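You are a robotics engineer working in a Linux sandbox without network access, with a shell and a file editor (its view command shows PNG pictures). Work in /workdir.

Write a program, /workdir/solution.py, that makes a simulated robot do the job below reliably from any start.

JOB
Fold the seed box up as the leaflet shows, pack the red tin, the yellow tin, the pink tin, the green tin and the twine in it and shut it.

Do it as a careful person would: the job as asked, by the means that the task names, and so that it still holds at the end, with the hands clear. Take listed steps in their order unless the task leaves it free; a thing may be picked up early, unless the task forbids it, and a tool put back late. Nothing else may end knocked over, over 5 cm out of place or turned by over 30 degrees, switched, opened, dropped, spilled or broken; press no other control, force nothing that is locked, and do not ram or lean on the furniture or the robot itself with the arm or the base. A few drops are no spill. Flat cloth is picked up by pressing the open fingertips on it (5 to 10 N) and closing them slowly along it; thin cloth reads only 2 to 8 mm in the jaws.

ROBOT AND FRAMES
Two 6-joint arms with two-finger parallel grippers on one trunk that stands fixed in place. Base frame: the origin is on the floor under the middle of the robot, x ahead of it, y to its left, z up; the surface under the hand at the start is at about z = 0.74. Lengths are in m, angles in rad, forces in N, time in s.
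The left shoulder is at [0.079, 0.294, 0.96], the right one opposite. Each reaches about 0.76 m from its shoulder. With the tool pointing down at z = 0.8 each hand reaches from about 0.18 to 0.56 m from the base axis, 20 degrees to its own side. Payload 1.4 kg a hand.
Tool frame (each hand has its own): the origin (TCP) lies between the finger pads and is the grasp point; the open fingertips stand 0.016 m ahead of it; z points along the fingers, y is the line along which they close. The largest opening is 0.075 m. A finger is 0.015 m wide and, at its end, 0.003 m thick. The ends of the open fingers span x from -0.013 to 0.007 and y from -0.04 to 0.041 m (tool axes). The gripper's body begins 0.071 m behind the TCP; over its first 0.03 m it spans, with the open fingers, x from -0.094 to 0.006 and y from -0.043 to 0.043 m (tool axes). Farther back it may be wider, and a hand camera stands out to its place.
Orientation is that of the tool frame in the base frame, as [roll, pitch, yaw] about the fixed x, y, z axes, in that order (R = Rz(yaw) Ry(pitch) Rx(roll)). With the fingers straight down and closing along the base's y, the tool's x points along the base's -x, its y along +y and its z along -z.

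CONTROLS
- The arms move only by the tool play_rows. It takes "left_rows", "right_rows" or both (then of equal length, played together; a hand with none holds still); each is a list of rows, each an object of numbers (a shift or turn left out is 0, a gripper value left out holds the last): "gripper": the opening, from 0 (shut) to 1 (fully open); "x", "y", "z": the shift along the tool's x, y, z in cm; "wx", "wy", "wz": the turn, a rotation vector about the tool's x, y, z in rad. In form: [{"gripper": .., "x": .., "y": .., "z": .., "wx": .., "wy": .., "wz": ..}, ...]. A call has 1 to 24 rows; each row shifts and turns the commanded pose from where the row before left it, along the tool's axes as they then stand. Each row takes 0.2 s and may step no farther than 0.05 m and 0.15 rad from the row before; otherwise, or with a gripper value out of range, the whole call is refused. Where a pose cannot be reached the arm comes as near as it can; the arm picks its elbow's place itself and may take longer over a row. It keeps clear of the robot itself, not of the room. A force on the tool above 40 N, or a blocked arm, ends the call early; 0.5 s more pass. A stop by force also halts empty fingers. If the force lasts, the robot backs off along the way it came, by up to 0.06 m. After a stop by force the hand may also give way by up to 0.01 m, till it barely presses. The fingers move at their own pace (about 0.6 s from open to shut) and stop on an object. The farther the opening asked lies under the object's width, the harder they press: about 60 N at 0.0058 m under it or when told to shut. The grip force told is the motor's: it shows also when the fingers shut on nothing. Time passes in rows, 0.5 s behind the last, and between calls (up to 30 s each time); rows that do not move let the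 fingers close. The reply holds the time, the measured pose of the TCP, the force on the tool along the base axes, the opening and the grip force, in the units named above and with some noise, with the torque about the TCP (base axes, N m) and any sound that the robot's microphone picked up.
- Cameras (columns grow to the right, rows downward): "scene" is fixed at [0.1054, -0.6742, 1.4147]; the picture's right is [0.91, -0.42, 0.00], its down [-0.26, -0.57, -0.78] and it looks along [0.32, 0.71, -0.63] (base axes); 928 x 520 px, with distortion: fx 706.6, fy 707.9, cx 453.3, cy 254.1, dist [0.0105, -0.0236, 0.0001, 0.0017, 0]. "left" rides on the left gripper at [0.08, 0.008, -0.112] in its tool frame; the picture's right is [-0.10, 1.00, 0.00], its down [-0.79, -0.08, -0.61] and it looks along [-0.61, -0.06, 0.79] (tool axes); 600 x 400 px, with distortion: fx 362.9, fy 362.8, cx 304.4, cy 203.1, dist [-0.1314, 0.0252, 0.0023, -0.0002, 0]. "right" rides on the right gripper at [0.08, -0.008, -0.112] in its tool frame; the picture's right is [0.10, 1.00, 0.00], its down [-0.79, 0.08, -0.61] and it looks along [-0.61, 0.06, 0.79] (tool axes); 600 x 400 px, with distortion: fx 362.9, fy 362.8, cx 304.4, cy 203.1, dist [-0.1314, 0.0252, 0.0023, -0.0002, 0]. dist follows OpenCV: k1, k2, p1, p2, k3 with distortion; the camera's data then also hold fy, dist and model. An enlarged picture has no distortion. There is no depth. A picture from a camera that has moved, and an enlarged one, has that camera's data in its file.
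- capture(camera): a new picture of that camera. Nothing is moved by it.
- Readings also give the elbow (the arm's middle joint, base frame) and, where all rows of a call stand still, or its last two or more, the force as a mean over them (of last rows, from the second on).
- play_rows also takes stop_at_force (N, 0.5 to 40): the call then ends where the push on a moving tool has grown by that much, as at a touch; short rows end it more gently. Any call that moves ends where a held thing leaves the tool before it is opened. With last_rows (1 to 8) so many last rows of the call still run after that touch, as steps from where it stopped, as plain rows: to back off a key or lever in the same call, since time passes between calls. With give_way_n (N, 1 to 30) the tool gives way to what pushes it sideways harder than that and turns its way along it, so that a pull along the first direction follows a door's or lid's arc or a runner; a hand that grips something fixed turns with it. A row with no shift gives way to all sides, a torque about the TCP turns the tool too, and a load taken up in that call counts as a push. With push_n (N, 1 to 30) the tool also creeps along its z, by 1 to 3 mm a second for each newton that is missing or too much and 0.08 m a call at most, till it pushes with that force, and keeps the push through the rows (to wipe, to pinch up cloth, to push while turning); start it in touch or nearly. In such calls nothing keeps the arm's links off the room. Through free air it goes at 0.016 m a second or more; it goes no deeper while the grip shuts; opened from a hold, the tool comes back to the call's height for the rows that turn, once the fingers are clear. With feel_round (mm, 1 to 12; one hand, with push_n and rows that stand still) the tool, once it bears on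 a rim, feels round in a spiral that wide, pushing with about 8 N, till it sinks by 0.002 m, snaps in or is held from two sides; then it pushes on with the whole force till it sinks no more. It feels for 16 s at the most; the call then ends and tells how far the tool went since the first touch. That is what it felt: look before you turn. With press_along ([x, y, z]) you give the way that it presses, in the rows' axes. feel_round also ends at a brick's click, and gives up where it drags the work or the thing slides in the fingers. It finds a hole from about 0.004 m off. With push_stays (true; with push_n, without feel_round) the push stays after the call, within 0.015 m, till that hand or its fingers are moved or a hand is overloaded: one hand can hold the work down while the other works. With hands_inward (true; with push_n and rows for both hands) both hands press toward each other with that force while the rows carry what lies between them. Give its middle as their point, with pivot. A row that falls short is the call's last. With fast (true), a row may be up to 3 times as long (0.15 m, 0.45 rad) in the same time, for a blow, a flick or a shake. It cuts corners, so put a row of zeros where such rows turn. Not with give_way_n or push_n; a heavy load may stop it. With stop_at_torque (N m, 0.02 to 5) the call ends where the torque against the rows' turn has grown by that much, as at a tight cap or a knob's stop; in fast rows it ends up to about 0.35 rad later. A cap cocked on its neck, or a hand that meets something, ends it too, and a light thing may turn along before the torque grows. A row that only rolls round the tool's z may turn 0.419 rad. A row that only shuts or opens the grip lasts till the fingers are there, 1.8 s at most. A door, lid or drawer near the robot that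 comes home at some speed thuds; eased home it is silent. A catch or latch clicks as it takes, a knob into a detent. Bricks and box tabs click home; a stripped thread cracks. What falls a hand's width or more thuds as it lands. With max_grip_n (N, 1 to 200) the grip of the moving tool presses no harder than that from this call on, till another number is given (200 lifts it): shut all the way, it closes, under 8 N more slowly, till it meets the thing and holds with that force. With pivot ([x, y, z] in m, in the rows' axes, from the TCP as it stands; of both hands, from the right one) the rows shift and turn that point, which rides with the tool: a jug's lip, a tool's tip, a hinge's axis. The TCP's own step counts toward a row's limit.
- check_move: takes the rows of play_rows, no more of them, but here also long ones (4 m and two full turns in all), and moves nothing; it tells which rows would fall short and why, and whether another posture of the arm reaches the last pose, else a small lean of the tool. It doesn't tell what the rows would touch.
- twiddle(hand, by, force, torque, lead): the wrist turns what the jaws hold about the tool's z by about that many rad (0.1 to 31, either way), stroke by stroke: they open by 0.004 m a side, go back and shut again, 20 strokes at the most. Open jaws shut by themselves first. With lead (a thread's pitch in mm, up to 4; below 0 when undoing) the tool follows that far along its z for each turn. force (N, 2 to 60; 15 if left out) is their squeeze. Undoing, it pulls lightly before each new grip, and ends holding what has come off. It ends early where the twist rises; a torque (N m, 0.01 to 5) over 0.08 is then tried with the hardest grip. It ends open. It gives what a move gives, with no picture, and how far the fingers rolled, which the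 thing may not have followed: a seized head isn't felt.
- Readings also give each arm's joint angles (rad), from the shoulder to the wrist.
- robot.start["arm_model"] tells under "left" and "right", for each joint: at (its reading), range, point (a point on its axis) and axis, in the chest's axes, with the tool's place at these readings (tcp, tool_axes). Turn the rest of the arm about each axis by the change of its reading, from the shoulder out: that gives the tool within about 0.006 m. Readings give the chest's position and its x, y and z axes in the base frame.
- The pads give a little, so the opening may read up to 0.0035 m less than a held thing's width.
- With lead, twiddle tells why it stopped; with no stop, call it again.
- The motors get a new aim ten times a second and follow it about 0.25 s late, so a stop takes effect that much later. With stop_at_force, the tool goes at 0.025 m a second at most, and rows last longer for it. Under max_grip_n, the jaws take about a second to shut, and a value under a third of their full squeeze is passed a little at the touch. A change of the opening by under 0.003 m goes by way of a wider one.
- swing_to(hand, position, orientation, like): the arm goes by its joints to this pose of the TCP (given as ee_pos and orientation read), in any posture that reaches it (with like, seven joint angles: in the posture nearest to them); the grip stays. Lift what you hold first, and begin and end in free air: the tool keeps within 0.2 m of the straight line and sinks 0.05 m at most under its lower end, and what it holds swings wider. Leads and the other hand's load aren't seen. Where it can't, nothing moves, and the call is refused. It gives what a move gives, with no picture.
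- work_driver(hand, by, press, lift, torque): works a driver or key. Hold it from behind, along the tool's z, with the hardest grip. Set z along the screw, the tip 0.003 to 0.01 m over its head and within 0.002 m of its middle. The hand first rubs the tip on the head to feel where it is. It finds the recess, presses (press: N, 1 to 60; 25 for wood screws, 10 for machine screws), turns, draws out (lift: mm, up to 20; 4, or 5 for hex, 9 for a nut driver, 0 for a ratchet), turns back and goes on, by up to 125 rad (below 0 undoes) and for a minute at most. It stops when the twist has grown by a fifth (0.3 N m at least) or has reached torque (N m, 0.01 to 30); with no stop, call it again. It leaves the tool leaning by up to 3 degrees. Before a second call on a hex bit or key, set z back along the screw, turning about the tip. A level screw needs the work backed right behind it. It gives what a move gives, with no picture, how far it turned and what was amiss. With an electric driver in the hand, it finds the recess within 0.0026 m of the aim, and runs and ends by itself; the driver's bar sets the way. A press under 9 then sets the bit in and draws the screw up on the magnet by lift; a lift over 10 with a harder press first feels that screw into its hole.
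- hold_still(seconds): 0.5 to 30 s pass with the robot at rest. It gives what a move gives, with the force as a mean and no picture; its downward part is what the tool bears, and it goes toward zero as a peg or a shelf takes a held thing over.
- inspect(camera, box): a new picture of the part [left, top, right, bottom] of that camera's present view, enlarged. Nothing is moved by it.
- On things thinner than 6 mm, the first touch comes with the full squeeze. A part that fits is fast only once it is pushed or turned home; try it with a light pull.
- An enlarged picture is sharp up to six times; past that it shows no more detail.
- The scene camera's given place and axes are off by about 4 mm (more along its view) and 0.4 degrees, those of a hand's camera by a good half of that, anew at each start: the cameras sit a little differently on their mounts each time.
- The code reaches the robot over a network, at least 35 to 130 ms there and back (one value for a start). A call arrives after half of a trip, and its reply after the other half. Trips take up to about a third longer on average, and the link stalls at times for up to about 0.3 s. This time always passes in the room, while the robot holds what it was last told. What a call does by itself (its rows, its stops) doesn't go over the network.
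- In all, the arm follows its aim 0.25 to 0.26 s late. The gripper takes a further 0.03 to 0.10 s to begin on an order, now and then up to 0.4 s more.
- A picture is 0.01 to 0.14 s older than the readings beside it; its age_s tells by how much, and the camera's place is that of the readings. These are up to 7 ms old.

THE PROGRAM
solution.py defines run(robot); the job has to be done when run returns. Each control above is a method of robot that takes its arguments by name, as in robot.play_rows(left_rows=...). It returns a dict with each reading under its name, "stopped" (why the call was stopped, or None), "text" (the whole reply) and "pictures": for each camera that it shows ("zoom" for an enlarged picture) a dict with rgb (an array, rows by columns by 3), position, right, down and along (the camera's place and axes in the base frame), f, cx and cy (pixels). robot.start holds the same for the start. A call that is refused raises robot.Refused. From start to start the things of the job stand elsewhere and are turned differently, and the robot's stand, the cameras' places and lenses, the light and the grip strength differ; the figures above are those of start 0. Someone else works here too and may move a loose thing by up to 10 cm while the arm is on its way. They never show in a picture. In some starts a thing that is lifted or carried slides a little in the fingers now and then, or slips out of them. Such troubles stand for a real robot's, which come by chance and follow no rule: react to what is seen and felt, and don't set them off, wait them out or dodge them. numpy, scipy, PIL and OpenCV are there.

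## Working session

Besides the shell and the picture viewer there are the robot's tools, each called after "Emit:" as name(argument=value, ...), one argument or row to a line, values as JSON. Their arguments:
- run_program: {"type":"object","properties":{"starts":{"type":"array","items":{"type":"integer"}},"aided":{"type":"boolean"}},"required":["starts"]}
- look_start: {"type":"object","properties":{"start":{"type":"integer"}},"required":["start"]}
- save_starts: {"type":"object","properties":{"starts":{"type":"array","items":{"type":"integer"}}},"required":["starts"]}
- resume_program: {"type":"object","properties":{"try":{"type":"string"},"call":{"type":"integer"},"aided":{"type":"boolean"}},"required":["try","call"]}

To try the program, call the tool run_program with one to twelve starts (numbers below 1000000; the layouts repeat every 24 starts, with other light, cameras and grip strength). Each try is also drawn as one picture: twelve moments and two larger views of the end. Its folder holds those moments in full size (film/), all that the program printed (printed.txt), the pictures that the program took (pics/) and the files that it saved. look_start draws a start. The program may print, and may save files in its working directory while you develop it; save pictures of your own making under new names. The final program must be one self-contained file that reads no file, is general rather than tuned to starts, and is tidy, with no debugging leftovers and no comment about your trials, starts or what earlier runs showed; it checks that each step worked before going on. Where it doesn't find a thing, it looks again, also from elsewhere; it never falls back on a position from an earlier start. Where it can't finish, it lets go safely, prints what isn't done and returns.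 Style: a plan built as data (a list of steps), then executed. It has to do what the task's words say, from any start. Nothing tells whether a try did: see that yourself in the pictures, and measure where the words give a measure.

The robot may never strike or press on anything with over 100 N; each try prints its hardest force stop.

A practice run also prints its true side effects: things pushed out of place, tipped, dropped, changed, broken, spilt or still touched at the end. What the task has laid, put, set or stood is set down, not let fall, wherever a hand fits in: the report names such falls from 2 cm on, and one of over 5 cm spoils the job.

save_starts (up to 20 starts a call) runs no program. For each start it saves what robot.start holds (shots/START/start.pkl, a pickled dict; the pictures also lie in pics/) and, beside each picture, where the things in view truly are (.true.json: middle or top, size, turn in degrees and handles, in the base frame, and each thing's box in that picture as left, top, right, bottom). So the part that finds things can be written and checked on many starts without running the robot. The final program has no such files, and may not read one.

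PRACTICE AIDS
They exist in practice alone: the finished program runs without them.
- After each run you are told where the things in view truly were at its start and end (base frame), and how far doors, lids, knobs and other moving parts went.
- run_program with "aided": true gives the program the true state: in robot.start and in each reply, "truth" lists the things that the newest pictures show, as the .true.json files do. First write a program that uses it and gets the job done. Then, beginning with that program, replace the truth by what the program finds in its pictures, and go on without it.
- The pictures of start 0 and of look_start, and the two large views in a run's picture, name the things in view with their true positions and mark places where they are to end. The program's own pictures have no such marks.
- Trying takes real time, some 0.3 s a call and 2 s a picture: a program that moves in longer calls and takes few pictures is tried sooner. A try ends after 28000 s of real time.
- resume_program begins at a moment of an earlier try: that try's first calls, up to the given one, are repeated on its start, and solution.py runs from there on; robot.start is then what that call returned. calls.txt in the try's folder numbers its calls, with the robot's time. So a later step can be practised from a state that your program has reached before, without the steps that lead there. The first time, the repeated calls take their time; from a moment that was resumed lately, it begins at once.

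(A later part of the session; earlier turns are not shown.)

Emit:
run_program(
  starts=[22,23,72,73,75,76,78,81,82,42],
)

```text
start 22: the program ran to its end; ended at 1141 s after 656 calls; force stops 0; side effects: none; picture: runs/072_start22/film.png
truly, at the start (base frame, m): seed box middle [0.336, 0.146, 0.741], turned 157.0 degrees; red tin middle [0.6, 0.109, 0.755], turned -48.0 degrees; seed box inside top [0.335, 0.144, 0.743], turned 157.0 degrees; yellow tin middle [0.58, 0.046, 0.755], turned -31.0 degrees; pink tin middle [0.559, -0.016, 0.755], turned -14.0 degrees; green tin middle [0.538, -0.079, 0.755], turned 3.0 degrees; twine middle [0.517, -0.142, 0.756], turned -108.0 degrees; red sock middle [0.397, -0.465, 0.765]; red sock middle [0.264, -0.469, 0.767]; dark wooden tray middle [0.328, -0.465, 0.76], turned -90.0 degrees; seed box right side middle [0.223, 0.193, 0.741], turned to 0.0 degrees (shut 90.0, open 0.0); seed box back wall middle [0.296, 0.051, 0.741], turned to -0.0 degrees (shut 90.0, open 0.0); seed box front wall middle [0.375, 0.24, 0.741], turned to -0.0 degrees (shut 90.0, open 0.0); seed box right back ear middle [0.184, 0.099, 0.741], turned to 0.0 degrees (shut 90.0, open 0.0); seed box right front ear middle [0.263, 0.287, 0.741], turned to -0.0 degrees (shut 90.0, open 0.0); hand towel middle [0.34, -0.267, 0.76]
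truly, at the end (base frame, m): seed box middle [0.365, 0.216, 0.741], turned -180.0 degrees; red sock middle [0.264, -0.469, 0.767]; dark wooden tray middle [0.328, -0.465, 0.76], turned -90.0 degrees; red sock middle [0.397, -0.465, 0.765]; hand towel middle [0.34, -0.267, 0.76]; seed box wall top middle [0.364, 0.29, 0.793], turned to 87.5 degrees (shut 90.0, open 0.0); seed box right front ear middle [0.297, 0.289, 0.767], turned to 89.6 degrees (shut 90.0, open 0.0); seed box front wall middle [0.364, 0.293, 0.767], turned to 89.5 degrees (shut 90.0, open 0.0); seed box inner wall middle [0.364, 0.286, 0.768], turned to 92.0 degrees (shut 90.0, open 0.0); seed box lid flap middle [0.364, 0.282, 0.769], turned to 86.0 degrees (shut 90.0, open 0.0); seed box right side middle [0.268, 0.216, 0.767], turned to 89.5 degrees (shut 90.0, open 0.0); seed box right lid wing middle [0.277, 0.212, 0.772], turned to 102.4 degrees (shut 90.0, open 0.0); green t-shirt middle [0.558, 0.458, 0.779]; seed box lid middle [0.365, 0.209, 0.791], turned to 93.4 degrees (shut 90.0, open 0.0); folded grey t-shirt middle [0.623, -0.435, 0.771], turned -89.0 degrees; seed box left side middle [0.461, 0.217, 0.767], turned to 89.5 degrees (shut 90.0, open 0.0)
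truly, parts that move: seed box right side turns from 90 (shut) to 0 (open) degrees: 0 at the start, 0 to 138 on the way, 89.5 at the end; seed box back wall turns from 90 (shut) to 0 (open) degrees: -0 at the start, -1.1 to 90.5 on the way, 87.7 at the end; seed box front wall turns from 90 (shut) to 0 (open) degrees: -0 at the start, -3.2 to 91.8 on the way, 89.5 at the end; seed box right back ear turns from 90 (shut) to 0 (open) degrees: 0 at the start, -4.7 to 150.1 on the way, 89.6 at the end; seed box right front ear turns from 90 (shut) to 0 (open) degrees: -0 at the start, -4.6 to 152.2 on the way, 89.6 at the end; seed box lid turns from 90 (shut) to 0 (open) degrees: -0 at the start, -0.1 to 93.4 on the way, 93.4 at the end; seed box right lid wing turns from 90 (shut) to 0 (open) degrees: 0 at the start, 0 to 172 on the way, 102.4 at the end; seed box left back ear turns from 90 (shut) to 0 (open) degrees: 0 at the start, -7 to 151.5 on the way, 89.6 at the end
far front ear in: right hand out of reach, approached as far as the arm can: row 9 (row 9: the arm would meet the other arm; short by 0.015 m and 0.105 rad)
The box is folded, packed and shut.

start 23: the program ran to its end; ended at 1211 s after 699 calls; force stops 0; side effects: hand towel was pushed out of place; picture: runs/072_start23/film.png
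truly, at the start (base frame, m): seed box middle [0.289, 0.086, 0.742], turned 174.0 degrees; red tin middle [0.623, 0.116, 0.755], turned -37.0 degrees; seed box inside top [0.289, 0.084, 0.743], turned 174.0 degrees; yellow tin middle [0.614, 0.05, 0.755], turned -20.0 degrees; pink tin middle [0.605, -0.015, 0.755], turned -3.0 degrees; green tin middle [0.597, -0.08, 0.755], turned 14.0 degrees; twine middle [0.588, -0.146, 0.756], turned -97.0 degrees; seed box lid middle [0.268, -0.113, 0.742], turned to 0.7 degrees (shut 90.0, open 0.0); seed box left lid wing middle [0.378, -0.128, 0.742], turned to -0.0 degrees (shut 90.0, open 0.0); seed box lid flap middle [0.258, -0.204, 0.744], turned to 0.1 degrees (shut 90.0, open 0.0); seed box back wall middle [0.278, -0.016, 0.742], turned to 0.0 degrees (shut 90.0, open 0.0); hand towel middle [0.34, -0.267, 0.76]; seed box left back ear middle [0.4, -0.029, 0.741], turned to 0.0 degrees (shut 90.0, open 0.0); seed box right lid wing middle [0.157, -0.104, 0.742], turned to -0.0 degrees (shut 90.0, open 0.0); seed box front wall middle [0.3, 0.187, 0.742], turned to -0.0 degrees (shut 90.0, open 0.0); seed box wall top middle [0.304, 0.216, 0.742], turned to 0.0 degrees (shut 90.0, open 0.0)
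truly, at the end (base frame, m): seed box middle [0.39, 0.153, 0.741], turned 178.0 degrees; red sock middle [0.264, -0.469, 0.767]; dark wooden tray middle [0.328, -0.465, 0.76], turned -90.0 degrees; red sock middle [0.397, -0.465, 0.765]; seed box wall top middle [0.393, 0.227, 0.793], turned to 88.3 degrees (shut 90.0, open 0.0); seed box front wall middle [0.393, 0.23, 0.767], turned to 89.4 degrees (shut 90.0, open 0.0); green t-shirt middle [0.565, 0.437, 0.779]; seed box inner wall middle [0.393, 0.223, 0.768], turned to 90.9 degrees (shut 90.0, open 0.0); folded grey t-shirt middle [0.623, -0.435, 0.771], turned -89.0 degrees; seed box right side middle [0.293, 0.157, 0.767], turned to 89.7 degrees (shut 90.0, open 0.0); seed box right lid wing middle [0.302, 0.152, 0.77], turned to 101.9 degrees (shut 90.0, open 0.0); folded blue t-shirt middle [0.633, -0.431, 0.75], turned -91.0 degrees; seed box lid middle [0.39, 0.146, 0.79], turned to 94.6 degrees (shut 90.0, open 0.0)
truly, parts that move: seed box lid turns from 90 (shut) to 0 (open) degrees: 0.7 at the start, -0.1 to 94.6 on the way, 94.6 at the end; seed box left lid wing turns from 90 (shut) to 0 (open) degrees: -0 at the start, -0 to 169.5 on the way, 100.4 at the end; seed box lid flap turns from 90 (shut) to 0 (open) degrees: 0.1 at the start, -0.2 to 112.3 on the way, 85.1 at the end; seed box back wall turns from 90 (shut) to 0 (open) degrees: 0 at the start, -1 to 90.5 on the way, 87.7 at the end; seed box left back ear turns from 90 (shut) to 0 (open) degrees: 0 at the start, -4.1 to 150.6 on the way, 89.5 at the end; seed box right lid wing turns from 90 (shut) to 0 (open) degrees: -0 at the start, -0 to 172 on the way, 101.9 at the end; seed box front wall turns from 90 (shut) to 0 (open)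 degrees: -0 at the start, -1.4 to 91.8 on the way, 89.4 at the end; seed box wall top turns from 90 (shut) to 0 (open) degrees: 0 at the start, -0.4 to 90.3 on the way, 88.3 at the end
The box is folded, packed and shut.

start 72: the program ran to its end; ended at 1503 s after 846 calls; force stops 0; side effects: hand towel was pushed out of place; picture: runs/072_start72/film.png
truly, at the start (base frame, m): seed box middle [0.29, 0.097, 0.741], turned 173.0 degrees; red tin middle [0.596, 0.084, 0.755], turned -31.0 degrees; seed box inside top [0.29, 0.095, 0.743], turned 173.0 degrees; yellow tin middle [0.595, 0.018, 0.755], turned -14.0 degrees; pink tin middle [0.593, -0.048, 0.755], turned 3.0 degrees; green tin middle [0.592, -0.114, 0.755], turned 20.0 degrees; twine middle [0.59, -0.18, 0.756], turned -91.0 degrees; red sock middle [0.264, -0.469, 0.767]; dark wooden tray middle [0.328, -0.465, 0.76], turned -90.0 degrees; red sock middle [0.397, -0.465, 0.765]; seed box front wall middle [0.303, 0.198, 0.741], turned to -0.0 degrees (shut 90.0, open 0.0); seed box wall top middle [0.307, 0.227, 0.741], turned to 0.0 degrees (shut 90.0, open 0.0); seed box inner wall middle [0.311, 0.255, 0.741], turned to 0.0 degrees (shut 90.0, open 0.0); seed box left front ear middle [0.424, 0.183, 0.741], turned to -0.0 degrees (shut 90.0, open 0.0); seed box left side middle [0.411, 0.081, 0.741], turned to -0.0 degrees (shut 90.0, open 0.0); seed box back wall middle [0.277, -0.004, 0.741], turned to -0.0 degrees (shut 90.0, open 0.0)
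truly, at the end (base frame, m): seed box middle [0.375, 0.161, 0.741], turned 179.0 degrees; red sock middle [0.264, -0.469, 0.767]; red sock middle [0.397, -0.465, 0.765]; dark wooden tray middle [0.328, -0.465, 0.76], turned -90.0 degrees; seed box wall top middle [0.376, 0.234, 0.793], turned to 87.4 degrees (shut 90.0, open 0.0); seed box right front ear middle [0.309, 0.235, 0.767], turned to 89.6 degrees (shut 90.0, open 0.0); seed box front wall middle [0.376, 0.238, 0.767], turned to 89.5 degrees (shut 90.0, open 0.0); seed box inner wall middle [0.376, 0.231, 0.768], turned to 92.1 degrees (shut 90.0, open 0.0); seed box lid flap middle [0.376, 0.226, 0.769], turned to 85.9 degrees (shut 90.0, open 0.0); green t-shirt middle [0.56, 0.44, 0.779]; seed box right side middle [0.278, 0.163, 0.767], turned to 89.5 degrees (shut 90.0, open 0.0); seed box right lid wing middle [0.287, 0.158, 0.772], turned to 101.7 degrees (shut 90.0, open 0.0); folded grey t-shirt middle [0.623, -0.435, 0.771], turned -89.0 degrees; seed box lid middle [0.375, 0.154, 0.791], turned to 93.5 degrees (shut 90.0, open 0.0); folded blue t-shirt middle [0.633, -0.431, 0.75], turned -91.0 degrees; seed box left side middle [0.472, 0.159, 0.767], turned to 89.5 degrees (shut 90.0, open 0.0)
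truly, parts that move: seed box front wall turns from 90 (shut) to 0 (open) degrees: -0 at the start, -1.7 to 90.9 on the way, 89.5 at the end; seed box wall top turns from 90 (shut) to 0 (open) degrees: 0 at the start, -0.1 to 88.3 on the way, 87.4 at the end; seed box inner wall turns from 90 (shut) to 0 (open) degrees: 0 at the start, -0.1 to 124.1 on the way, 92.1 at the end; seed box left front ear turns from 90 (shut) to 0 (open) degrees: -0 at the start, -6.4 to 150.1 on the way, 89.6 at the end; seed box left side turns from 90 (shut) to 0 (open) degrees: -0 at the start, -0 to 138.9 on the way, 89.5 at the end; seed box back wall turns from 90 (shut) to 0 (open) degrees: -0 at the start, -1.8 to 90.5 on the way, 87.7 at the end; seed box right side turns from 90 (shut) to 0 (open) degrees: -0 at the start, -0 to 140.5 on the way, 89.5 at the end; seed box right front ear turns from 90 (shut) to 0 (open) degrees: -0 at the start, -9.1 to 151.1 on the way, 89.6 at the end
far back ear in: right hand out of reach, approached as far as the arm can: row 23 (row 23: the arm would meet the other arm; short by 0.004 m and 0.052 rad)
lid flap up: the flap does not stay up
The box is folded, packed and shut.

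start 73: the program ran to its end; ended at 1376 s after 770 calls; force stops 0; side effects: none; picture: runs/072_start73/film.png
truly, at the start (base frame, m): seed box middle [0.329, 0.241, 0.741], turned 154.0 degrees; red tin middle [0.625, 0.259, 0.755], turned -33.0 degrees; seed box inside top [0.328, 0.239, 0.743], turned 154.0 degrees; yellow tin middle [0.622, 0.193, 0.755], turned -16.0 degrees; pink tin middle [0.619, 0.127, 0.755], turned 1.0 degrees; green tin middle [0.615, 0.061, 0.755], turned 18.0 degrees; twine middle [0.612, -0.004, 0.756], turned -93.0 degrees; red sock middle [0.264, -0.369, 0.767]; dark wooden tray middle [0.328, -0.365, 0.76], turned -90.0 degrees; red sock middle [0.397, -0.365, 0.765]; seed box front wall middle [0.374, 0.332, 0.741], turned to -0.0 degrees (shut 90.0, open 0.0); seed box wall top middle [0.387, 0.358, 0.741], turned to -0.0 degrees (shut 90.0, open 0.0); seed box right front ear middle [0.265, 0.387, 0.741], turned to -0.0 degrees (shut 90.0, open 0.0); seed box inner wall middle [0.4, 0.383, 0.741], turned to -0.0 degrees (shut 90.0, open 0.0); seed box right side middle [0.219, 0.295, 0.741], turned to 0.0 degrees (shut 90.0, open 0.0); seed box left front ear middle [0.484, 0.278, 0.741], turned to -0.0 degrees (shut 90.0, open 0.0)
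truly, at the end (base frame, m): seed box middle [0.363, 0.247, 0.741], turned 179.0 degrees; dark wooden tray middle [0.328, -0.365, 0.76], turned -90.0 degrees; red sock middle [0.397, -0.365, 0.765]; seed box wall top middle [0.364, 0.321, 0.793], turned to 87.8 degrees (shut 90.0, open 0.0); seed box right front ear middle [0.297, 0.321, 0.767], turned to 89.6 degrees (shut 90.0, open 0.0); seed box lid flap middle [0.364, 0.312, 0.789], turned to 91.6 degrees (shut 90.0, open 0.0); seed box front wall middle [0.364, 0.324, 0.767], turned to 89.4 degrees (shut 90.0, open 0.0); seed box inner wall middle [0.364, 0.317, 0.768], turned to 91.3 degrees (shut 90.0, open 0.0); seed box right lid wing middle [0.276, 0.246, 0.783], turned to 103.0 degrees (shut 90.0, open 0.0); seed box lid middle [0.363, 0.239, 0.801], turned to 85.9 degrees (shut 90.0, open 0.0); seed box right side middle [0.266, 0.248, 0.767], turned to 89.1 degrees (shut 90.0, open 0.0); green t-shirt middle [0.563, 0.539, 0.779]; seed box left lid wing middle [0.45, 0.243, 0.783], turned to 106.9 degrees (shut 90.0, open 0.0); hand towel middle [0.34, -0.167, 0.76]; seed box left side middle [0.46, 0.246, 0.767], turned to 89.1 degrees (shut 90.0, open 0.0); seed box back wall middle [0.362, 0.169, 0.767], turned to 87.0 degrees (shut 90.0, open 0.0)
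truly, parts that move: seed box front wall turns from 90 (shut) to 0 (open) degrees: -0 at the start, -0.5 to 91 on the way, 89.4 at the end; seed box wall top turns from 90 (shut) to 0 (open) degrees: -0 at the start, -0 to 89.3 on the way, 87.8 at the end; seed box right front ear turns from 90 (shut) to 0 (open) degrees: -0 at the start, -12.7 to 151.9 on the way, 89.6 at the end; seed box inner wall turns from 90 (shut) to 0 (open) degrees: -0 at the start, -0.2 to 123 on the way, 91.3 at the end; seed box right side turns from 90 (shut) to 0 (open) degrees: 0 at the start, 0 to 140.7 on the way, 89.1 at the end; seed box left front ear turns from 90 (shut) to 0 (open) degrees: -0 at the start, -4.8 to 151.1 on the way, 89.6 at the end; seed box back wall turns from 90 (shut) to 0 (open) degrees: -0 at the start, -3.1 to 90.5 on the way, 87 at the end; seed box lid turns from 90 (shut) to 0 (open) degrees: -0 at the start, -0.1 to 86.2 on the way, 85.9 at the end
front wall up: stopped in row 8 (right hand): the arm was blocked (hand on something outside); the commanded pose is now the measured one
pack the twine: the twine is not quite where it was seen before
lid over and flap tucked in: the lid does not stay shut
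lid over and flap tucked in: the hands cannot get at the box where it lies
lid over and flap tucked in: the hands cannot get at the box where it lies
lid over and flap tucked in: the hands cannot get at the box where it lies
lid over and flap tucked in: the hands cannot get at the box where it lies
lid over and flap tucked in: the hands cannot get at the box where it lies
lid over and flap tucked in: the hands cannot get at the box where it lies
lid over and flap tucked in: the hands cannot get at the box where it lies
lid over and flap tucked in: the hands cannot get at the box where it lies
Not done: lid over and flap tucked in

start 75: the program ran to its end; ended at 1238 s after 705 calls; force stops 0; side effects: none; picture: runs/072_start75/film.png
truly, at the start (base frame, m): seed box middle [0.305, -0.009, 0.742], turned 180.0 degrees; red tin middle [0.553, -0.126, 0.755], turned 143.0 degrees; seed box inside top [0.305, -0.011, 0.743], turned 180.0 degrees; yellow tin middle [0.561, -0.061, 0.755], turned 160.0 degrees; pink tin middle [0.569, 0.005, 0.755], turned 177.0 degrees; green tin middle [0.577, 0.07, 0.755], turned -166.0 degrees; twine middle [0.585, 0.136, 0.756], turned 83.0 degrees; red sock middle [0.264, -0.569, 0.767]; red sock middle [0.397, -0.565, 0.765]; dark wooden tray middle [0.328, -0.565, 0.76], turned -90.0 degrees; seed box wall top middle [0.305, 0.122, 0.742], turned to 0.0 degrees (shut 90.0, open 0.0); seed box front wall middle [0.305, 0.093, 0.742], turned to -0.0 degrees (shut 90.0, open 0.0); seed box inner wall middle [0.305, 0.15, 0.742], turned to 0.0 degrees (shut 90.0, open 0.0); seed box left front ear middle [0.427, 0.093, 0.742], turned to -0.0 degrees (shut 90.0, open 0.0); hand towel middle [0.34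, -0.367, 0.76]; seed box left side middle [0.427, -0.01, 0.742], turned to -0.0 degrees (shut 90.0, open 0.0)
truly, at the end (base frame, m): seed box middle [0.379, 0.083, 0.741], turned -179.0 degrees; hand towel middle [0.346, -0.347, 0.759]; red sock middle [0.264, -0.569, 0.767]; red sock middle [0.397, -0.565, 0.765]; dark wooden tray middle [0.328, -0.565, 0.76], turned -90.0 degrees; green t-shirt middle [0.562, 0.339, 0.779]; seed box wall top middle [0.378, 0.157, 0.793], turned to 88.1 degrees (shut 90.0, open 0.0); seed box right front ear middle [0.31, 0.155, 0.767], turned to 89.6 degrees (shut 90.0, open 0.0); seed box front wall middle [0.378, 0.16, 0.767], turned to 89.5 degrees (shut 90.0, open 0.0); folded grey t-shirt middle [0.623, -0.535, 0.771], turned -89.0 degrees; seed box inner wall middle [0.378, 0.153, 0.768], turned to 91.5 degrees (shut 90.0, open 0.0); seed box lid flap middle [0.378, 0.149, 0.768], turned to 85.8 degrees (shut 90.0, open 0.0); folded blue t-shirt middle [0.633, -0.531, 0.75], turned -91.0 degrees
truly, parts that move: seed box wall top turns from 90 (shut) to 0 (open) degrees: 0 at the start, -0.7 to 88.8 on the way, 88.1 at the end; seed box front wall turns from 90 (shut) to 0 (open) degrees: -0 at the start, -2.5 to 91.4 on the way, 89.5 at the end; seed box inner wall turns from 90 (shut) to 0 (open) degrees: 0 at the start, -0.1 to 122.7 on the way, 91.5 at the end; seed box left front ear turns from 90 (shut) to 0 (open) degrees: -0 at the start, -9.3 to 151.6 on the way, 90.7 at the end; seed box left side turns from 90 (shut) to 0 (open) degrees: -0 at the start, -0 to 140.6 on the way, 89.5 at the end; seed box right front ear turns from 90 (shut) to 0 (open) degrees: -0 at the start, -6.7 to 151.7 on the way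, 89.6 at the end; seed box right side turns from 90 (shut) to 0 (open) degrees: 0 at the start, 0 to 139.2 on the way, 89.5 at the end; seed box lid flap turns from 90 (shut) to 0 (open) degrees: 0.1 at the start, -1.8 to 112.1 on the way, 85.8 at the end
far side up: the box has shifted
The box is folded, packed and shut.

start 76: the program ran to its end; ended at 1291 s after 770 calls; force stops 0; side effects: none; picture: runs/072_start76/film.png
truly, at the start (base frame, m): seed box middle [0.358, 0.262, 0.741], turned -179.0 degrees; red tin middle [0.573, 0.266, 0.755], turned -26.0 degrees; seed box inside top [0.358, 0.26, 0.743], turned -179.0 degrees; yellow tin middle [0.578, 0.2, 0.755], turned -9.0 degrees; pink tin middle [0.583, 0.134, 0.755], turned 8.0 degrees; green tin middle [0.588, 0.068, 0.755], turned 25.0 degrees; twine middle [0.593, 0.002, 0.756], turned -86.0 degrees; red sock middle [0.264, -0.369, 0.767]; dark wooden tray middle [0.328, -0.365, 0.76], turned -90.0 degrees; red sock middle [0.397, -0.365, 0.765]; seed box right side middle [0.235, 0.259, 0.741], turned to 0.0 degrees (shut 90.0, open 0.0); seed box back wall middle [0.36, 0.16, 0.741], turned to -0.0 degrees (shut 90.0, open 0.0); seed box right back ear middle [0.238, 0.157, 0.741], turned to 0.0 degrees (shut 90.0, open 0.0); hand towel middle [0.34, -0.167, 0.76]; seed box front wall middle [0.355, 0.364, 0.741], turned to -0.0 degrees (shut 90.0, open 0.0); seed box right front ear middle [0.233, 0.361, 0.741], turned to -0.0 degrees (shut 90.0, open 0.0)
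truly, at the end (base frame, m): seed box middle [0.376, 0.239, 0.741], turned 178.0 degrees; red sock middle [0.264, -0.369, 0.767]; dark wooden tray middle [0.328, -0.365, 0.76], turned -90.0 degrees; red sock middle [0.397, -0.365, 0.765]; seed box wall top middle [0.378, 0.312, 0.793], turned to 88.7 degrees (shut 90.0, open 0.0); seed box front wall middle [0.378, 0.315, 0.767], turned to 89.4 degrees (shut 90.0, open 0.0); seed box inner wall middle [0.378, 0.308, 0.768], turned to 90.7 degrees (shut 90.0, open 0.0); seed box lid flap middle [0.378, 0.304, 0.769], turned to 86.2 degrees (shut 90.0, open 0.0); seed box right lid wing middle [0.288, 0.237, 0.772], turned to 102.1 degrees (shut 90.0, open 0.0); seed box right side middle [0.279, 0.241, 0.767], turned to 89.4 degrees (shut 90.0, open 0.0); seed box lid middle [0.376, 0.232, 0.791], turned to 93.3 degrees (shut 90.0, open 0.0); green t-shirt middle [0.565, 0.542, 0.779]; hand towel middle [0.34, -0.167, 0.76]; seed box left side middle [0.473, 0.236, 0.767], turned to 89.4 degrees (shut 90.0, open 0.0); seed box right back ear middle [0.306, 0.167, 0.767], turned to 89.5 degrees (shut 90.0, open 0.0); folded grey t-shirt middle [0.623, -0.335, 0.771], turned -89.0 degrees
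truly, parts that move: seed box right side turns from 90 (shut) to 0 (open) degrees: 0 at the start, 0 to 138.3 on the way, 89.4 at the end; seed box back wall turns from 90 (shut) to 0 (open) degrees: -0 at the start, -0.7 to 90.5 on the way, 87.7 at the end; seed box right back ear turns from 90 (shut) to 0 (open) degrees: 0 at the start, -22.5 to 151.4 on the way, 89.5 at the end; seed box front wall turns from 90 (shut) to 0 (open) degrees: -0 at the start, -1.5 to 90.9 on the way, 89.4 at the end; seed box right front ear turns from 90 (shut) to 0 (open) degrees: -0 at the start, -5.3 to 151.2 on the way, 89.6 at the end; seed box right lid wing turns from 90 (shut) to 0 (open) degrees: 0 at the start, 0 to 171.6 on the way, 102.1 at the end; seed box lid turns from 90 (shut) to 0 (open) degrees: 0 at the start, -0.1 to 93.3 on the way, 93.3 at the end; seed box lid flap turns from 90 (shut) to 0 (open) degrees: 0 at the start, -0.6 to 111.7 on the way, 86.2 at the end
The box is folded, packed and shut.

start 78: the program ran to its end; ended at 1304 s after 693 calls; force stops 0; side effects: none; picture: runs/072_start78/film.png
truly, at the start (base frame, m): seed box middle [0.344, 0.137, 0.741], turned 157.0 degrees; red tin middle [0.546, -0.117, 0.755], turned 145.0 degrees; seed box inside top [0.343, 0.136, 0.743], turned 157.0 degrees; yellow tin middle [0.552, -0.052, 0.755], turned 162.0 degrees; pink tin middle [0.557, 0.014, 0.755], turned 179.0 degrees; green tin middle [0.563, 0.08, 0.755], turned -164.0 degrees; twine middle [0.569, 0.146, 0.756], turned 85.0 degrees; red sock middle [0.264, -0.469, 0.767]; dark wooden tray middle [0.328, -0.465, 0.76], turned -90.0 degrees; red sock middle [0.397, -0.465, 0.765]; seed box front wall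 middle [0.385, 0.231, 0.741], turned to -0.0 degrees (shut 90.0, open 0.0); seed box right front ear middle [0.273, 0.28, 0.741], turned to -0.0 degrees (shut 90.0, open 0.0); seed box wall top middle [0.396, 0.258, 0.741], turned to -0.0 degrees (shut 90.0, open 0.0); seed box inner wall middle [0.407, 0.284, 0.741], turned to -0.0 degrees (shut 90.0, open 0.0); seed box right side middle [0.232, 0.186, 0.741], turned to 0.0 degrees (shut 90.0, open 0.0); hand towel middle [0.34, -0.267, 0.76]
truly, at the end (base frame, m): seed box middle [0.374, 0.151, 0.741], turned -180.0 degrees; red sock middle [0.264, -0.469, 0.767]; red sock middle [0.397, -0.465, 0.765]; dark wooden tray middle [0.328, -0.465, 0.76], turned -90.0 degrees; hand towel middle [0.34, -0.267, 0.76]; seed box wall top middle [0.374, 0.224, 0.793], turned to 88.1 degrees (shut 90.0, open 0.0); seed box right front ear middle [0.307, 0.224, 0.767], turned to 89.6 degrees (shut 90.0, open 0.0); seed box front wall middle [0.374, 0.227, 0.767], turned to 89.5 degrees (shut 90.0, open 0.0); green t-shirt middle [0.56, 0.44, 0.779]; seed box inner wall middle [0.374, 0.22, 0.768], turned to 91.5 degrees (shut 90.0, open 0.0); seed box lid flap middle [0.374, 0.216, 0.768], turned to 85.7 degrees (shut 90.0, open 0.0); folded grey t-shirt middle [0.623, -0.435, 0.771], turned -89.0 degrees; seed box right side middle [0.278, 0.15, 0.767], turned to 89.5 degrees (shut 90.0, open 0.0); seed box right lid wing middle [0.286, 0.146, 0.772], turned to 102.0 degrees (shut 90.0, open 0.0); seed box lid middle [0.374, 0.144, 0.791], turned to 93.7 degrees (shut 90.0, open 0.0); folded blue t-shirt middle [0.633, -0.431, 0.75], turned -91.0 degrees
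truly, parts that move: seed box front wall turns from 90 (shut) to 0 (open) degrees: -0 at the start, -0.2 to 91.5 on the way, 89.5 at the end; seed box right front ear turns from 90 (shut) to 0 (open) degrees: -0 at the start, -2.6 to 152.4 on the way, 89.6 at the end; seed box wall top turns from 90 (shut) to 0 (open) degrees: -0 at the start, -0.3 to 89.2 on the way, 88.1 at the end; seed box inner wall turns from 90 (shut) to 0 (open) degrees: -0 at the start, -0.1 to 123.6 on the way, 91.5 at the end; seed box right side turns from 90 (shut) to 0 (open) degrees: 0 at the start, 0 to 136.4 on the way, 89.5 at the end; seed box back wall turns from 90 (shut) to 0 (open) degrees: -0 at the start, -0.7 to 90.5 on the way, 87.7 at the end; seed box right back ear turns from 90 (shut) to 0 (open) degrees: 0 at the start, -2.7 to 151.5 on the way, 89.6 at the end; seed box lid turns from 90 (shut) to 0 (open) degrees: 0 at the start, -0.7 to 93.7 on the way, 93.7 at the end
The box is folded, packed and shut.

start 81: the program ran to its end; ended at 1484 s after 865 calls; force stops 0; side effects: none; picture: runs/072_start81/film.png
truly, at the start (base frame, m): seed box middle [0.298, 0.263, 0.741], turned 177.0 degrees; red tin middle [0.621, 0.008, 0.755], turned 147.0 degrees; seed box inside top [0.298, 0.261, 0.743], turned 177.0 degrees; yellow tin middle [0.625, 0.074, 0.755], turned 164.0 degrees; pink tin middle [0.629, 0.14, 0.755], turned -179.0 degrees; green tin middle [0.633, 0.205, 0.755], turned -162.0 degrees; twine middle [0.637, 0.271, 0.756], turned 87.0 degrees; red sock middle [0.264, -0.369, 0.767]; dark wooden tray middle [0.328, -0.365, 0.76], turned -90.0 degrees; red sock middle [0.397, -0.365, 0.765]; seed box front wall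 middle [0.303, 0.365, 0.741], turned to -0.0 degrees (shut 90.0, open 0.0); seed box wall top middle [0.305, 0.394, 0.741], turned to -0.0 degrees (shut 90.0, open 0.0); seed box left side middle [0.42, 0.257, 0.741], turned to 0.0 degrees (shut 90.0, open 0.0); seed box inner wall middle [0.306, 0.422, 0.741], turned to -0.0 degrees (shut 90.0, open 0.0); seed box right side middle [0.176, 0.27, 0.741], turned to 0.0 degrees (shut 90.0, open 0.0); seed box back wall middle [0.292, 0.161, 0.741], turned to -0.0 degrees (shut 90.0, open 0.0)
truly, at the end (base frame, m): seed box middle [0.397, 0.249, 0.741], turned 175.0 degrees; red sock middle [0.264, -0.369, 0.767]; dark wooden tray middle [0.328, -0.365, 0.76], turned -90.0 degrees; red sock middle [0.397, -0.365, 0.765]; seed box wall top middle [0.403, 0.323, 0.793], turned to 84.1 degrees (shut 90.0, open 0.0); seed box front wall middle [0.403, 0.326, 0.767], turned to 89.5 degrees (shut 90.0, open 0.0); seed box inner wall middle [0.402, 0.319, 0.768], turned to 95.2 degrees (shut 90.0, open 0.0); seed box lid flap middle [0.402, 0.314, 0.768], turned to 86.1 degrees (shut 90.0, open 0.0); seed box right side middle [0.3, 0.257, 0.767], turned to 89.5 degrees (shut 90.0, open 0.0); seed box right lid wing middle [0.308, 0.252, 0.772], turned to 101.7 degrees (shut 90.0, open 0.0); seed box lid middle [0.396, 0.242, 0.791], turned to 93.5 degrees (shut 90.0, open 0.0); hand towel middle [0.34, -0.166, 0.76]; seed box right back ear middle [0.322, 0.182, 0.767], turned to 89.6 degrees (shut 90.0, open 0.0); seed box left side middle [0.493, 0.241, 0.767], turned to 89.5 degrees (shut 90.0, open 0.0); seed box back wall middle [0.39, 0.172, 0.767], turned to 87.7 degrees (shut 90.0, open 0.0); folded grey t-shirt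 middle [0.623, -0.334, 0.771], turned -89.0 degrees
truly, parts that move: seed box front wall turns from 90 (shut) to 0 (open) degrees: -0 at the start, -3.1 to 93 on the way, 89.5 at the end; seed box wall top turns from 90 (shut) to 0 (open) degrees: -0 at the start, -0.8 to 86.4 on the way, 84.1 at the end; seed box left side turns from 90 (shut) to 0 (open) degrees: 0 at the start, 0 to 139.1 on the way, 89.5 at the end; seed box inner wall turns from 90 (shut) to 0 (open) degrees: -0 at the start, -0.5 to 126.6 on the way, 95.2 at the end; seed box right side turns from 90 (shut) to 0 (open) degrees: 0 at the start, 0 to 137.6 on the way, 89.5 at the end; seed box back wall turns from 90 (shut) to 0 (open) degrees: -0 at the start, -1.9 to 90.5 on the way, 87.7 at the end; seed box lid turns from 90 (shut) to 0 (open) degrees: 0 at the start, -0.2 to 93.5 on the way, 93.5 at the end; seed box left lid wing turns from 90 (shut) to 0 (open) degrees: 0 at the start, 0 to 160.2 on the way, 95.1 at the end
near side up: stopped in row 5 (left hand): the arm was blocked (hand on something outside); the commanded pose is now the measured one
pack the yellow tin: the box does not look as expected
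pack the green tin: the green tin is not quite where it was seen before
The box is folded, packed and shut.

start 82: the program ran to its end; ended at 1149 s after 666 calls; force stops 0; side effects: none; picture: runs/072_start82/film.png
truly, at the start (base frame, m): seed box middle [0.392, 0.126, 0.741], turned 161.0 degrees; red tin middle [0.635, 0.097, 0.755], turned -31.0 degrees; seed box inside top [0.391, 0.125, 0.743], turned 161.0 degrees; yellow tin middle [0.634, 0.031, 0.755], turned -14.0 degrees; pink tin middle [0.633, -0.035, 0.755], turned 3.0 degrees; green tin middle [0.633, -0.101, 0.755], turned 20.0 degrees; twine middle [0.632, -0.167, 0.756], turned -91.0 degrees; seed box lid middle [0.326, -0.062, 0.741], turned to 0.0 degrees (shut 90.0, open 0.0); seed box right side middle [0.277, 0.167, 0.741], turned to 0.0 degrees (shut 90.0, open 0.0); seed box lid flap middle [0.296, -0.149, 0.741], turned to 0.0 degrees (shut 90.0, open 0.0); seed box right back ear middle [0.243, 0.07, 0.741], turned to 0.0 degrees (shut 90.0, open 0.0); seed box back wall middle [0.358, 0.03, 0.741], turned to -0.0 degrees (shut 90.0, open 0.0); seed box left lid wing middle [0.43, -0.102, 0.741], turned to 0.0 degrees (shut 90.0, open 0.0); seed box right lid wing middle [0.22, -0.028, 0.741], turned to 0.0 degrees (shut 90.0, open 0.0); seed box right front ear middle [0.311, 0.263, 0.741], turned to -0.0 degrees (shut 90.0, open 0.0); seed box front wall middle [0.426, 0.223, 0.741], turned to -0.0 degrees (shut 90.0, open 0.0)
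truly, at the end (base frame, m): seed box middle [0.388, 0.15, 0.741], turned 179.0 degrees; red sock middle [0.314, -0.469, 0.767]; dark wooden tray middle [0.378, -0.465, 0.76], turned -90.0 degrees; red sock middle [0.447, -0.465, 0.765]; hand towel middle [0.39, -0.267, 0.76]; seed box wall top middle [0.388, 0.223, 0.793], turned to 85.9 degrees (shut 90.0, open 0.0); seed box right front ear middle [0.321, 0.224, 0.767], turned to 89.6 degrees (shut 90.0, open 0.0); seed box front wall middle [0.389, 0.227, 0.767], turned to 89.5 degrees (shut 90.0, open 0.0); seed box inner wall middle [0.388, 0.22, 0.768], turned to 93.3 degrees (shut 90.0, open 0.0); seed box lid flap middle [0.388, 0.215, 0.769], turned to 86.4 degrees (shut 90.0, open 0.0); seed box right side middle [0.291, 0.151, 0.767], turned to 89.4 degrees (shut 90.0, open 0.0); seed box right lid wing middle [0.3, 0.147, 0.772], turned to 102.4 degrees (shut 90.0, open 0.0); green t-shirt middle [0.61, 0.44, 0.779]; seed box lid middle [0.387, 0.143, 0.791], turned to 93.3 degrees (shut 90.0, open 0.0); folded grey t-shirt middle [0.673, -0.435, 0.771], turned -89.0 degrees
truly, parts that move: seed box lid turns from 90 (shut) to 0 (open) degrees: 0 at the start, -0.7 to 93.3 on the way, 93.3 at the end; seed box right side turns from 90 (shut) to 0 (open) degrees: 0 at the start, 0 to 136.6 on the way, 89.4 at the end; seed box lid flap turns from 90 (shut) to 0 (open) degrees: 0 at the start, -0.9 to 111.8 on the way, 86.4 at the end; seed box right back ear turns from 90 (shut) to 0 (open) degrees: 0 at the start, -2.9 to 150.6 on the way, 89.6 at the end; seed box back wall turns from 90 (shut) to 0 (open) degrees: -0 at the start, -1.6 to 90.5 on the way, 87.7 at the end; seed box left lid wing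 turns from 90 (shut) to 0 (open) degrees: 0 at the start, 0 to 172 on the way, 102.1 at the end; seed box right lid wing turns from 90 (shut) to 0 (open) degrees: 0 at the start, 0 to 172 on the way, 102.4 at the end; seed box right front ear turns from 90 (shut) to 0 (open) degrees: -0 at the start, -2.8 to 151.6 on the way, 89.6 at the end
pack the red tin: the red tin is not quite where it was seen before
The box is folded, packed and shut.

start 42: the program ran to its end; ended at 1440 s after 826 calls; force stops 0; side effects: none; picture: runs/072_start42/film.png
truly, at the start (base frame, m): seed box middle [0.268, 0.182, 0.741], turned 175.0 degrees; red tin middle [0.623, 0.133, 0.755], turned -51.0 degrees; seed box inside top [0.268, 0.18, 0.743], turned 175.0 degrees; yellow tin middle [0.599, 0.072, 0.755], turned -34.0 degrees; pink tin middle [0.576, 0.01, 0.755], turned -17.0 degrees; green tin middle [0.552, -0.051, 0.755], turned 0.0 degrees; twine middle [0.528, -0.113, 0.756], turned -111.0 degrees; hand towel middle [0.34, -0.217, 0.76]; seed box lid flap middle [0.245, -0.109, 0.741], turned to 0.0 degrees (shut 90.0, open 0.0); seed box left side middle [0.39, 0.172, 0.741], turned to 0.0 degrees (shut 90.0, open 0.0); seed box left front ear middle [0.398, 0.275, 0.741], turned to -0.0 degrees (shut 90.0, open 0.0); seed box front wall middle [0.277, 0.284, 0.741], turned to -0.0 degrees (shut 90.0, open 0.0); seed box left lid wing middle [0.363, -0.029, 0.741], turned to 0.0 degrees (shut 90.0, open 0.0); seed box wall top middle [0.279, 0.313, 0.741], turned to -0.0 degrees (shut 90.0, open 0.0); seed box lid middle [0.253, -0.017, 0.741], turned to -0.0 degrees (shut 90.0, open 0.0); seed box inner wall middle [0.281, 0.341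, 0.741], turned to -0.0 degrees (shut 90.0, open 0.0)
truly, at the end (base frame, m): red sock middle [0.264, -0.419, 0.767]; dark wooden tray middle [0.328, -0.415, 0.76], turned -90.0 degrees; red sock middle [0.397, -0.415, 0.765]; seed box wall top middle [0.368, 0.306, 0.793], turned to 88.2 degrees (shut 90.0, open 0.0); seed box right front ear middle [0.3, 0.303, 0.767], turned to 89.6 degrees (shut 90.0, open 0.0); seed box front wall middle [0.368, 0.309, 0.767], turned to 89.4 degrees (shut 90.0, open 0.0); seed box inner wall middle [0.368, 0.302, 0.768], turned to 91.0 degrees (shut 90.0, open 0.0); seed box lid flap middle [0.368, 0.298, 0.765], turned to 84.8 degrees (shut 90.0, open 0.0); hand towel middle [0.34, -0.217, 0.76]; seed box right side middle [0.274, 0.228, 0.767], turned to 89.7 degrees (shut 90.0, open 0.0); seed box right lid wing middle [0.283, 0.224, 0.77], turned to 102.4 degrees (shut 90.0, open 0.0); seed box lid middle [0.371, 0.226, 0.789], turned to 94.9 degrees (shut 90.0, open 0.0); green t-shirt middle [0.56, 0.49, 0.779]; folded grey t-shirt middle [0.623, -0.385, 0.771], turned -89.0 degrees; seed box left side middle [0.467, 0.237, 0.767], turned to 89.7 degrees (shut 90.0, open 0.0); folded blue t-shirt middle [0.633, -0.381, 0.75], turned -91.0 degrees
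truly, parts that move: seed box lid flap turns from 90 (shut) to 0 (open) degrees: 0 at the start, -1.9 to 113.1 on the way, 84.8 at the end; seed box left side turns from 90 (shut) to 0 (open) degrees: 0 at the start, 0 to 137.6 on the way, 89.7 at the end; seed box left front ear turns from 90 (shut) to 0 (open) degrees: -0 at the start, -4.2 to 151.7 on the way, 89.6 at the end; seed box front wall turns from 90 (shut) to 0 (open) degrees: -0 at the start, -0.2 to 92.8 on the way, 89.4 at the end; seed box left lid wing turns from 90 (shut) to 0 (open) degrees: 0 at the start, 0 to 172 on the way, 102.8 at the end; seed box wall top turns from 90 (shut) to 0 (open) degrees: -0 at the start, -0 to 90.3 on the way, 88.2 at the end; seed box lid turns from 90 (shut) to 0 (open) degrees: -0 at the start, -0.5 to 94.9 on the way, 94.9 at the end; seed box inner wall turns from 90 (shut) to 0 (open) degrees: -0 at the start, -0 to 122.9 on the way, 91 at the end
far side up: the box has shifted
near front ear in: right hand out of reach, approached as far as the arm can: row 5 (row 5: the arm would meet the other arm; short by 0.015 m and 0.0 rad)
The box is folded, packed and shut.
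```

```bash
cd /workdir; for s in 22 23 72 73 75 76 78 81 82 42; do echo "## $s"; cut -c1-150 runs/072_start$s/printed.txt; done
```

```text
## 22
far front ear in: right hand out of reach, approached as far as the arm can: row 9 (row 9: the arm would meet the other arm; short by 0.015 m and 0.10
The box is folded, packed and shut.
## 23
The box is folded, packed and shut.
## 72
far back ear in: right hand out of reach, approached as far as the arm can: row 23 (row 23: the arm would meet the other arm; short by 0.004 m and 0.0
lid flap up: the flap does not stay up
The box is folded, packed and shut.
## 73
front wall up: stopped in row 8 (right hand): the arm was blocked (hand on something outside); the commanded pose is now the measured one
pack the twine: the twine is not quite where it was seen before
lid over and flap tucked in: the lid does not stay shut
lid over and flap tucked in: the hands cannot get at the box where it lies
lid over and flap tucked in: the hands cannot get at the box where it lies
lid over and flap tucked in: the hands cannot get at the box where it lies
lid over and flap tucked in: the hands cannot get at the box where it lies
lid over and flap tucked in: the hands cannot get at the box where it lies
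lid over and flap tucked in: the hands cannot get at the box where it lies
lid over and flap tucked in: the hands cannot get at the box where it lies
lid over and flap tucked in: the hands cannot get at the box where it lies
Not done: lid over and flap tucked in
## 75
far side up: the box has shifted
The box is folded, packed and shut.
## 76
The box is folded, packed and shut.
## 78
The box is folded, packed and shut.
## 81
near side up: stopped in row 5 (left hand): the arm was blocked (hand on something outside); the commanded pose is now the measured one
pack the yellow tin: the box does not look as expected
pack the green tin: the green tin is not quite where it was seen before
The box is folded, packed and shut.
## 82
pack the red tin: the red tin is not quite where it was seen before
The box is folded, packed and shut.
## 42
far side up: the box has shifted
near front ear in: right hand out of reach, approached as far as the arm can: row 5 (row 5: the arm would meet the other arm; short by 0.015 m and 0.0
The box is folded, packed and shut.
```

```bash
cd /workdir; ls runs | tail -20; ls runs/072_start23 runs/072_start23/film; wc -l dev/*.py solution.py
```

```text
069_start20
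069_start21
070_start13
070_start14
070_start15
070_start17
070_start19
070_start20
071_start48
071_start52
072_start22
072_start23
072_start42
072_start72
072_start73
072_start75
072_start76
072_start78
072_start81
072_start82
runs/072_start23:
calls.txt
film
film.png
pics
printed.txt
solution.py

runs/072_start23/film:
00_0s.png
01_42s.png
02_109s.png
03_158s.png
04_226s.png
05_314s.png
06_394s.png
07_546s.png
08_751s.png
09_924s.png
10_1081s.png
11_1211s.png
    62 dev/box.py
    34 dev/cam.py
     1 dev/d1.py
    39 dev/d2.py
     2 dev/d3.py
    22 dev/d4.py
    32 dev/d5.py
     2 dev/d6.py
     7 dev/d7.py
    79 dev/dbg.py
    20 dev/dry.py
    12 dev/drysum.py
    35 dev/dv.py
   203 dev/eyes.py
    29 dev/fake.py
    13 dev/fakehook.py
     6 dev/fin.py
   159 dev/flat.py
    29 dev/g1.py
    88 dev/goods.py
   992 dev/job.py
   133 dev/kin.py
    27 dev/main.py
     8 dev/mon.py
   268 dev/mot.py
     9 dev/off.py
    23 dev/p1.py
    26 dev/p2.py
    24 dev/p3.py
    44 dev/p4.py
    19 dev/p5.py
    24 dev/p6.py
    16 dev/plan.py
    25 dev/reg.py
    17 dev/resurvey.py
    25 dev/scan.py
    17 dev/st.py
     8 dev/sub.py
   251 dev/track.py
    11 dev/tt.py
   171 dev/world.py
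  2405 solution.py
  5417 total
```

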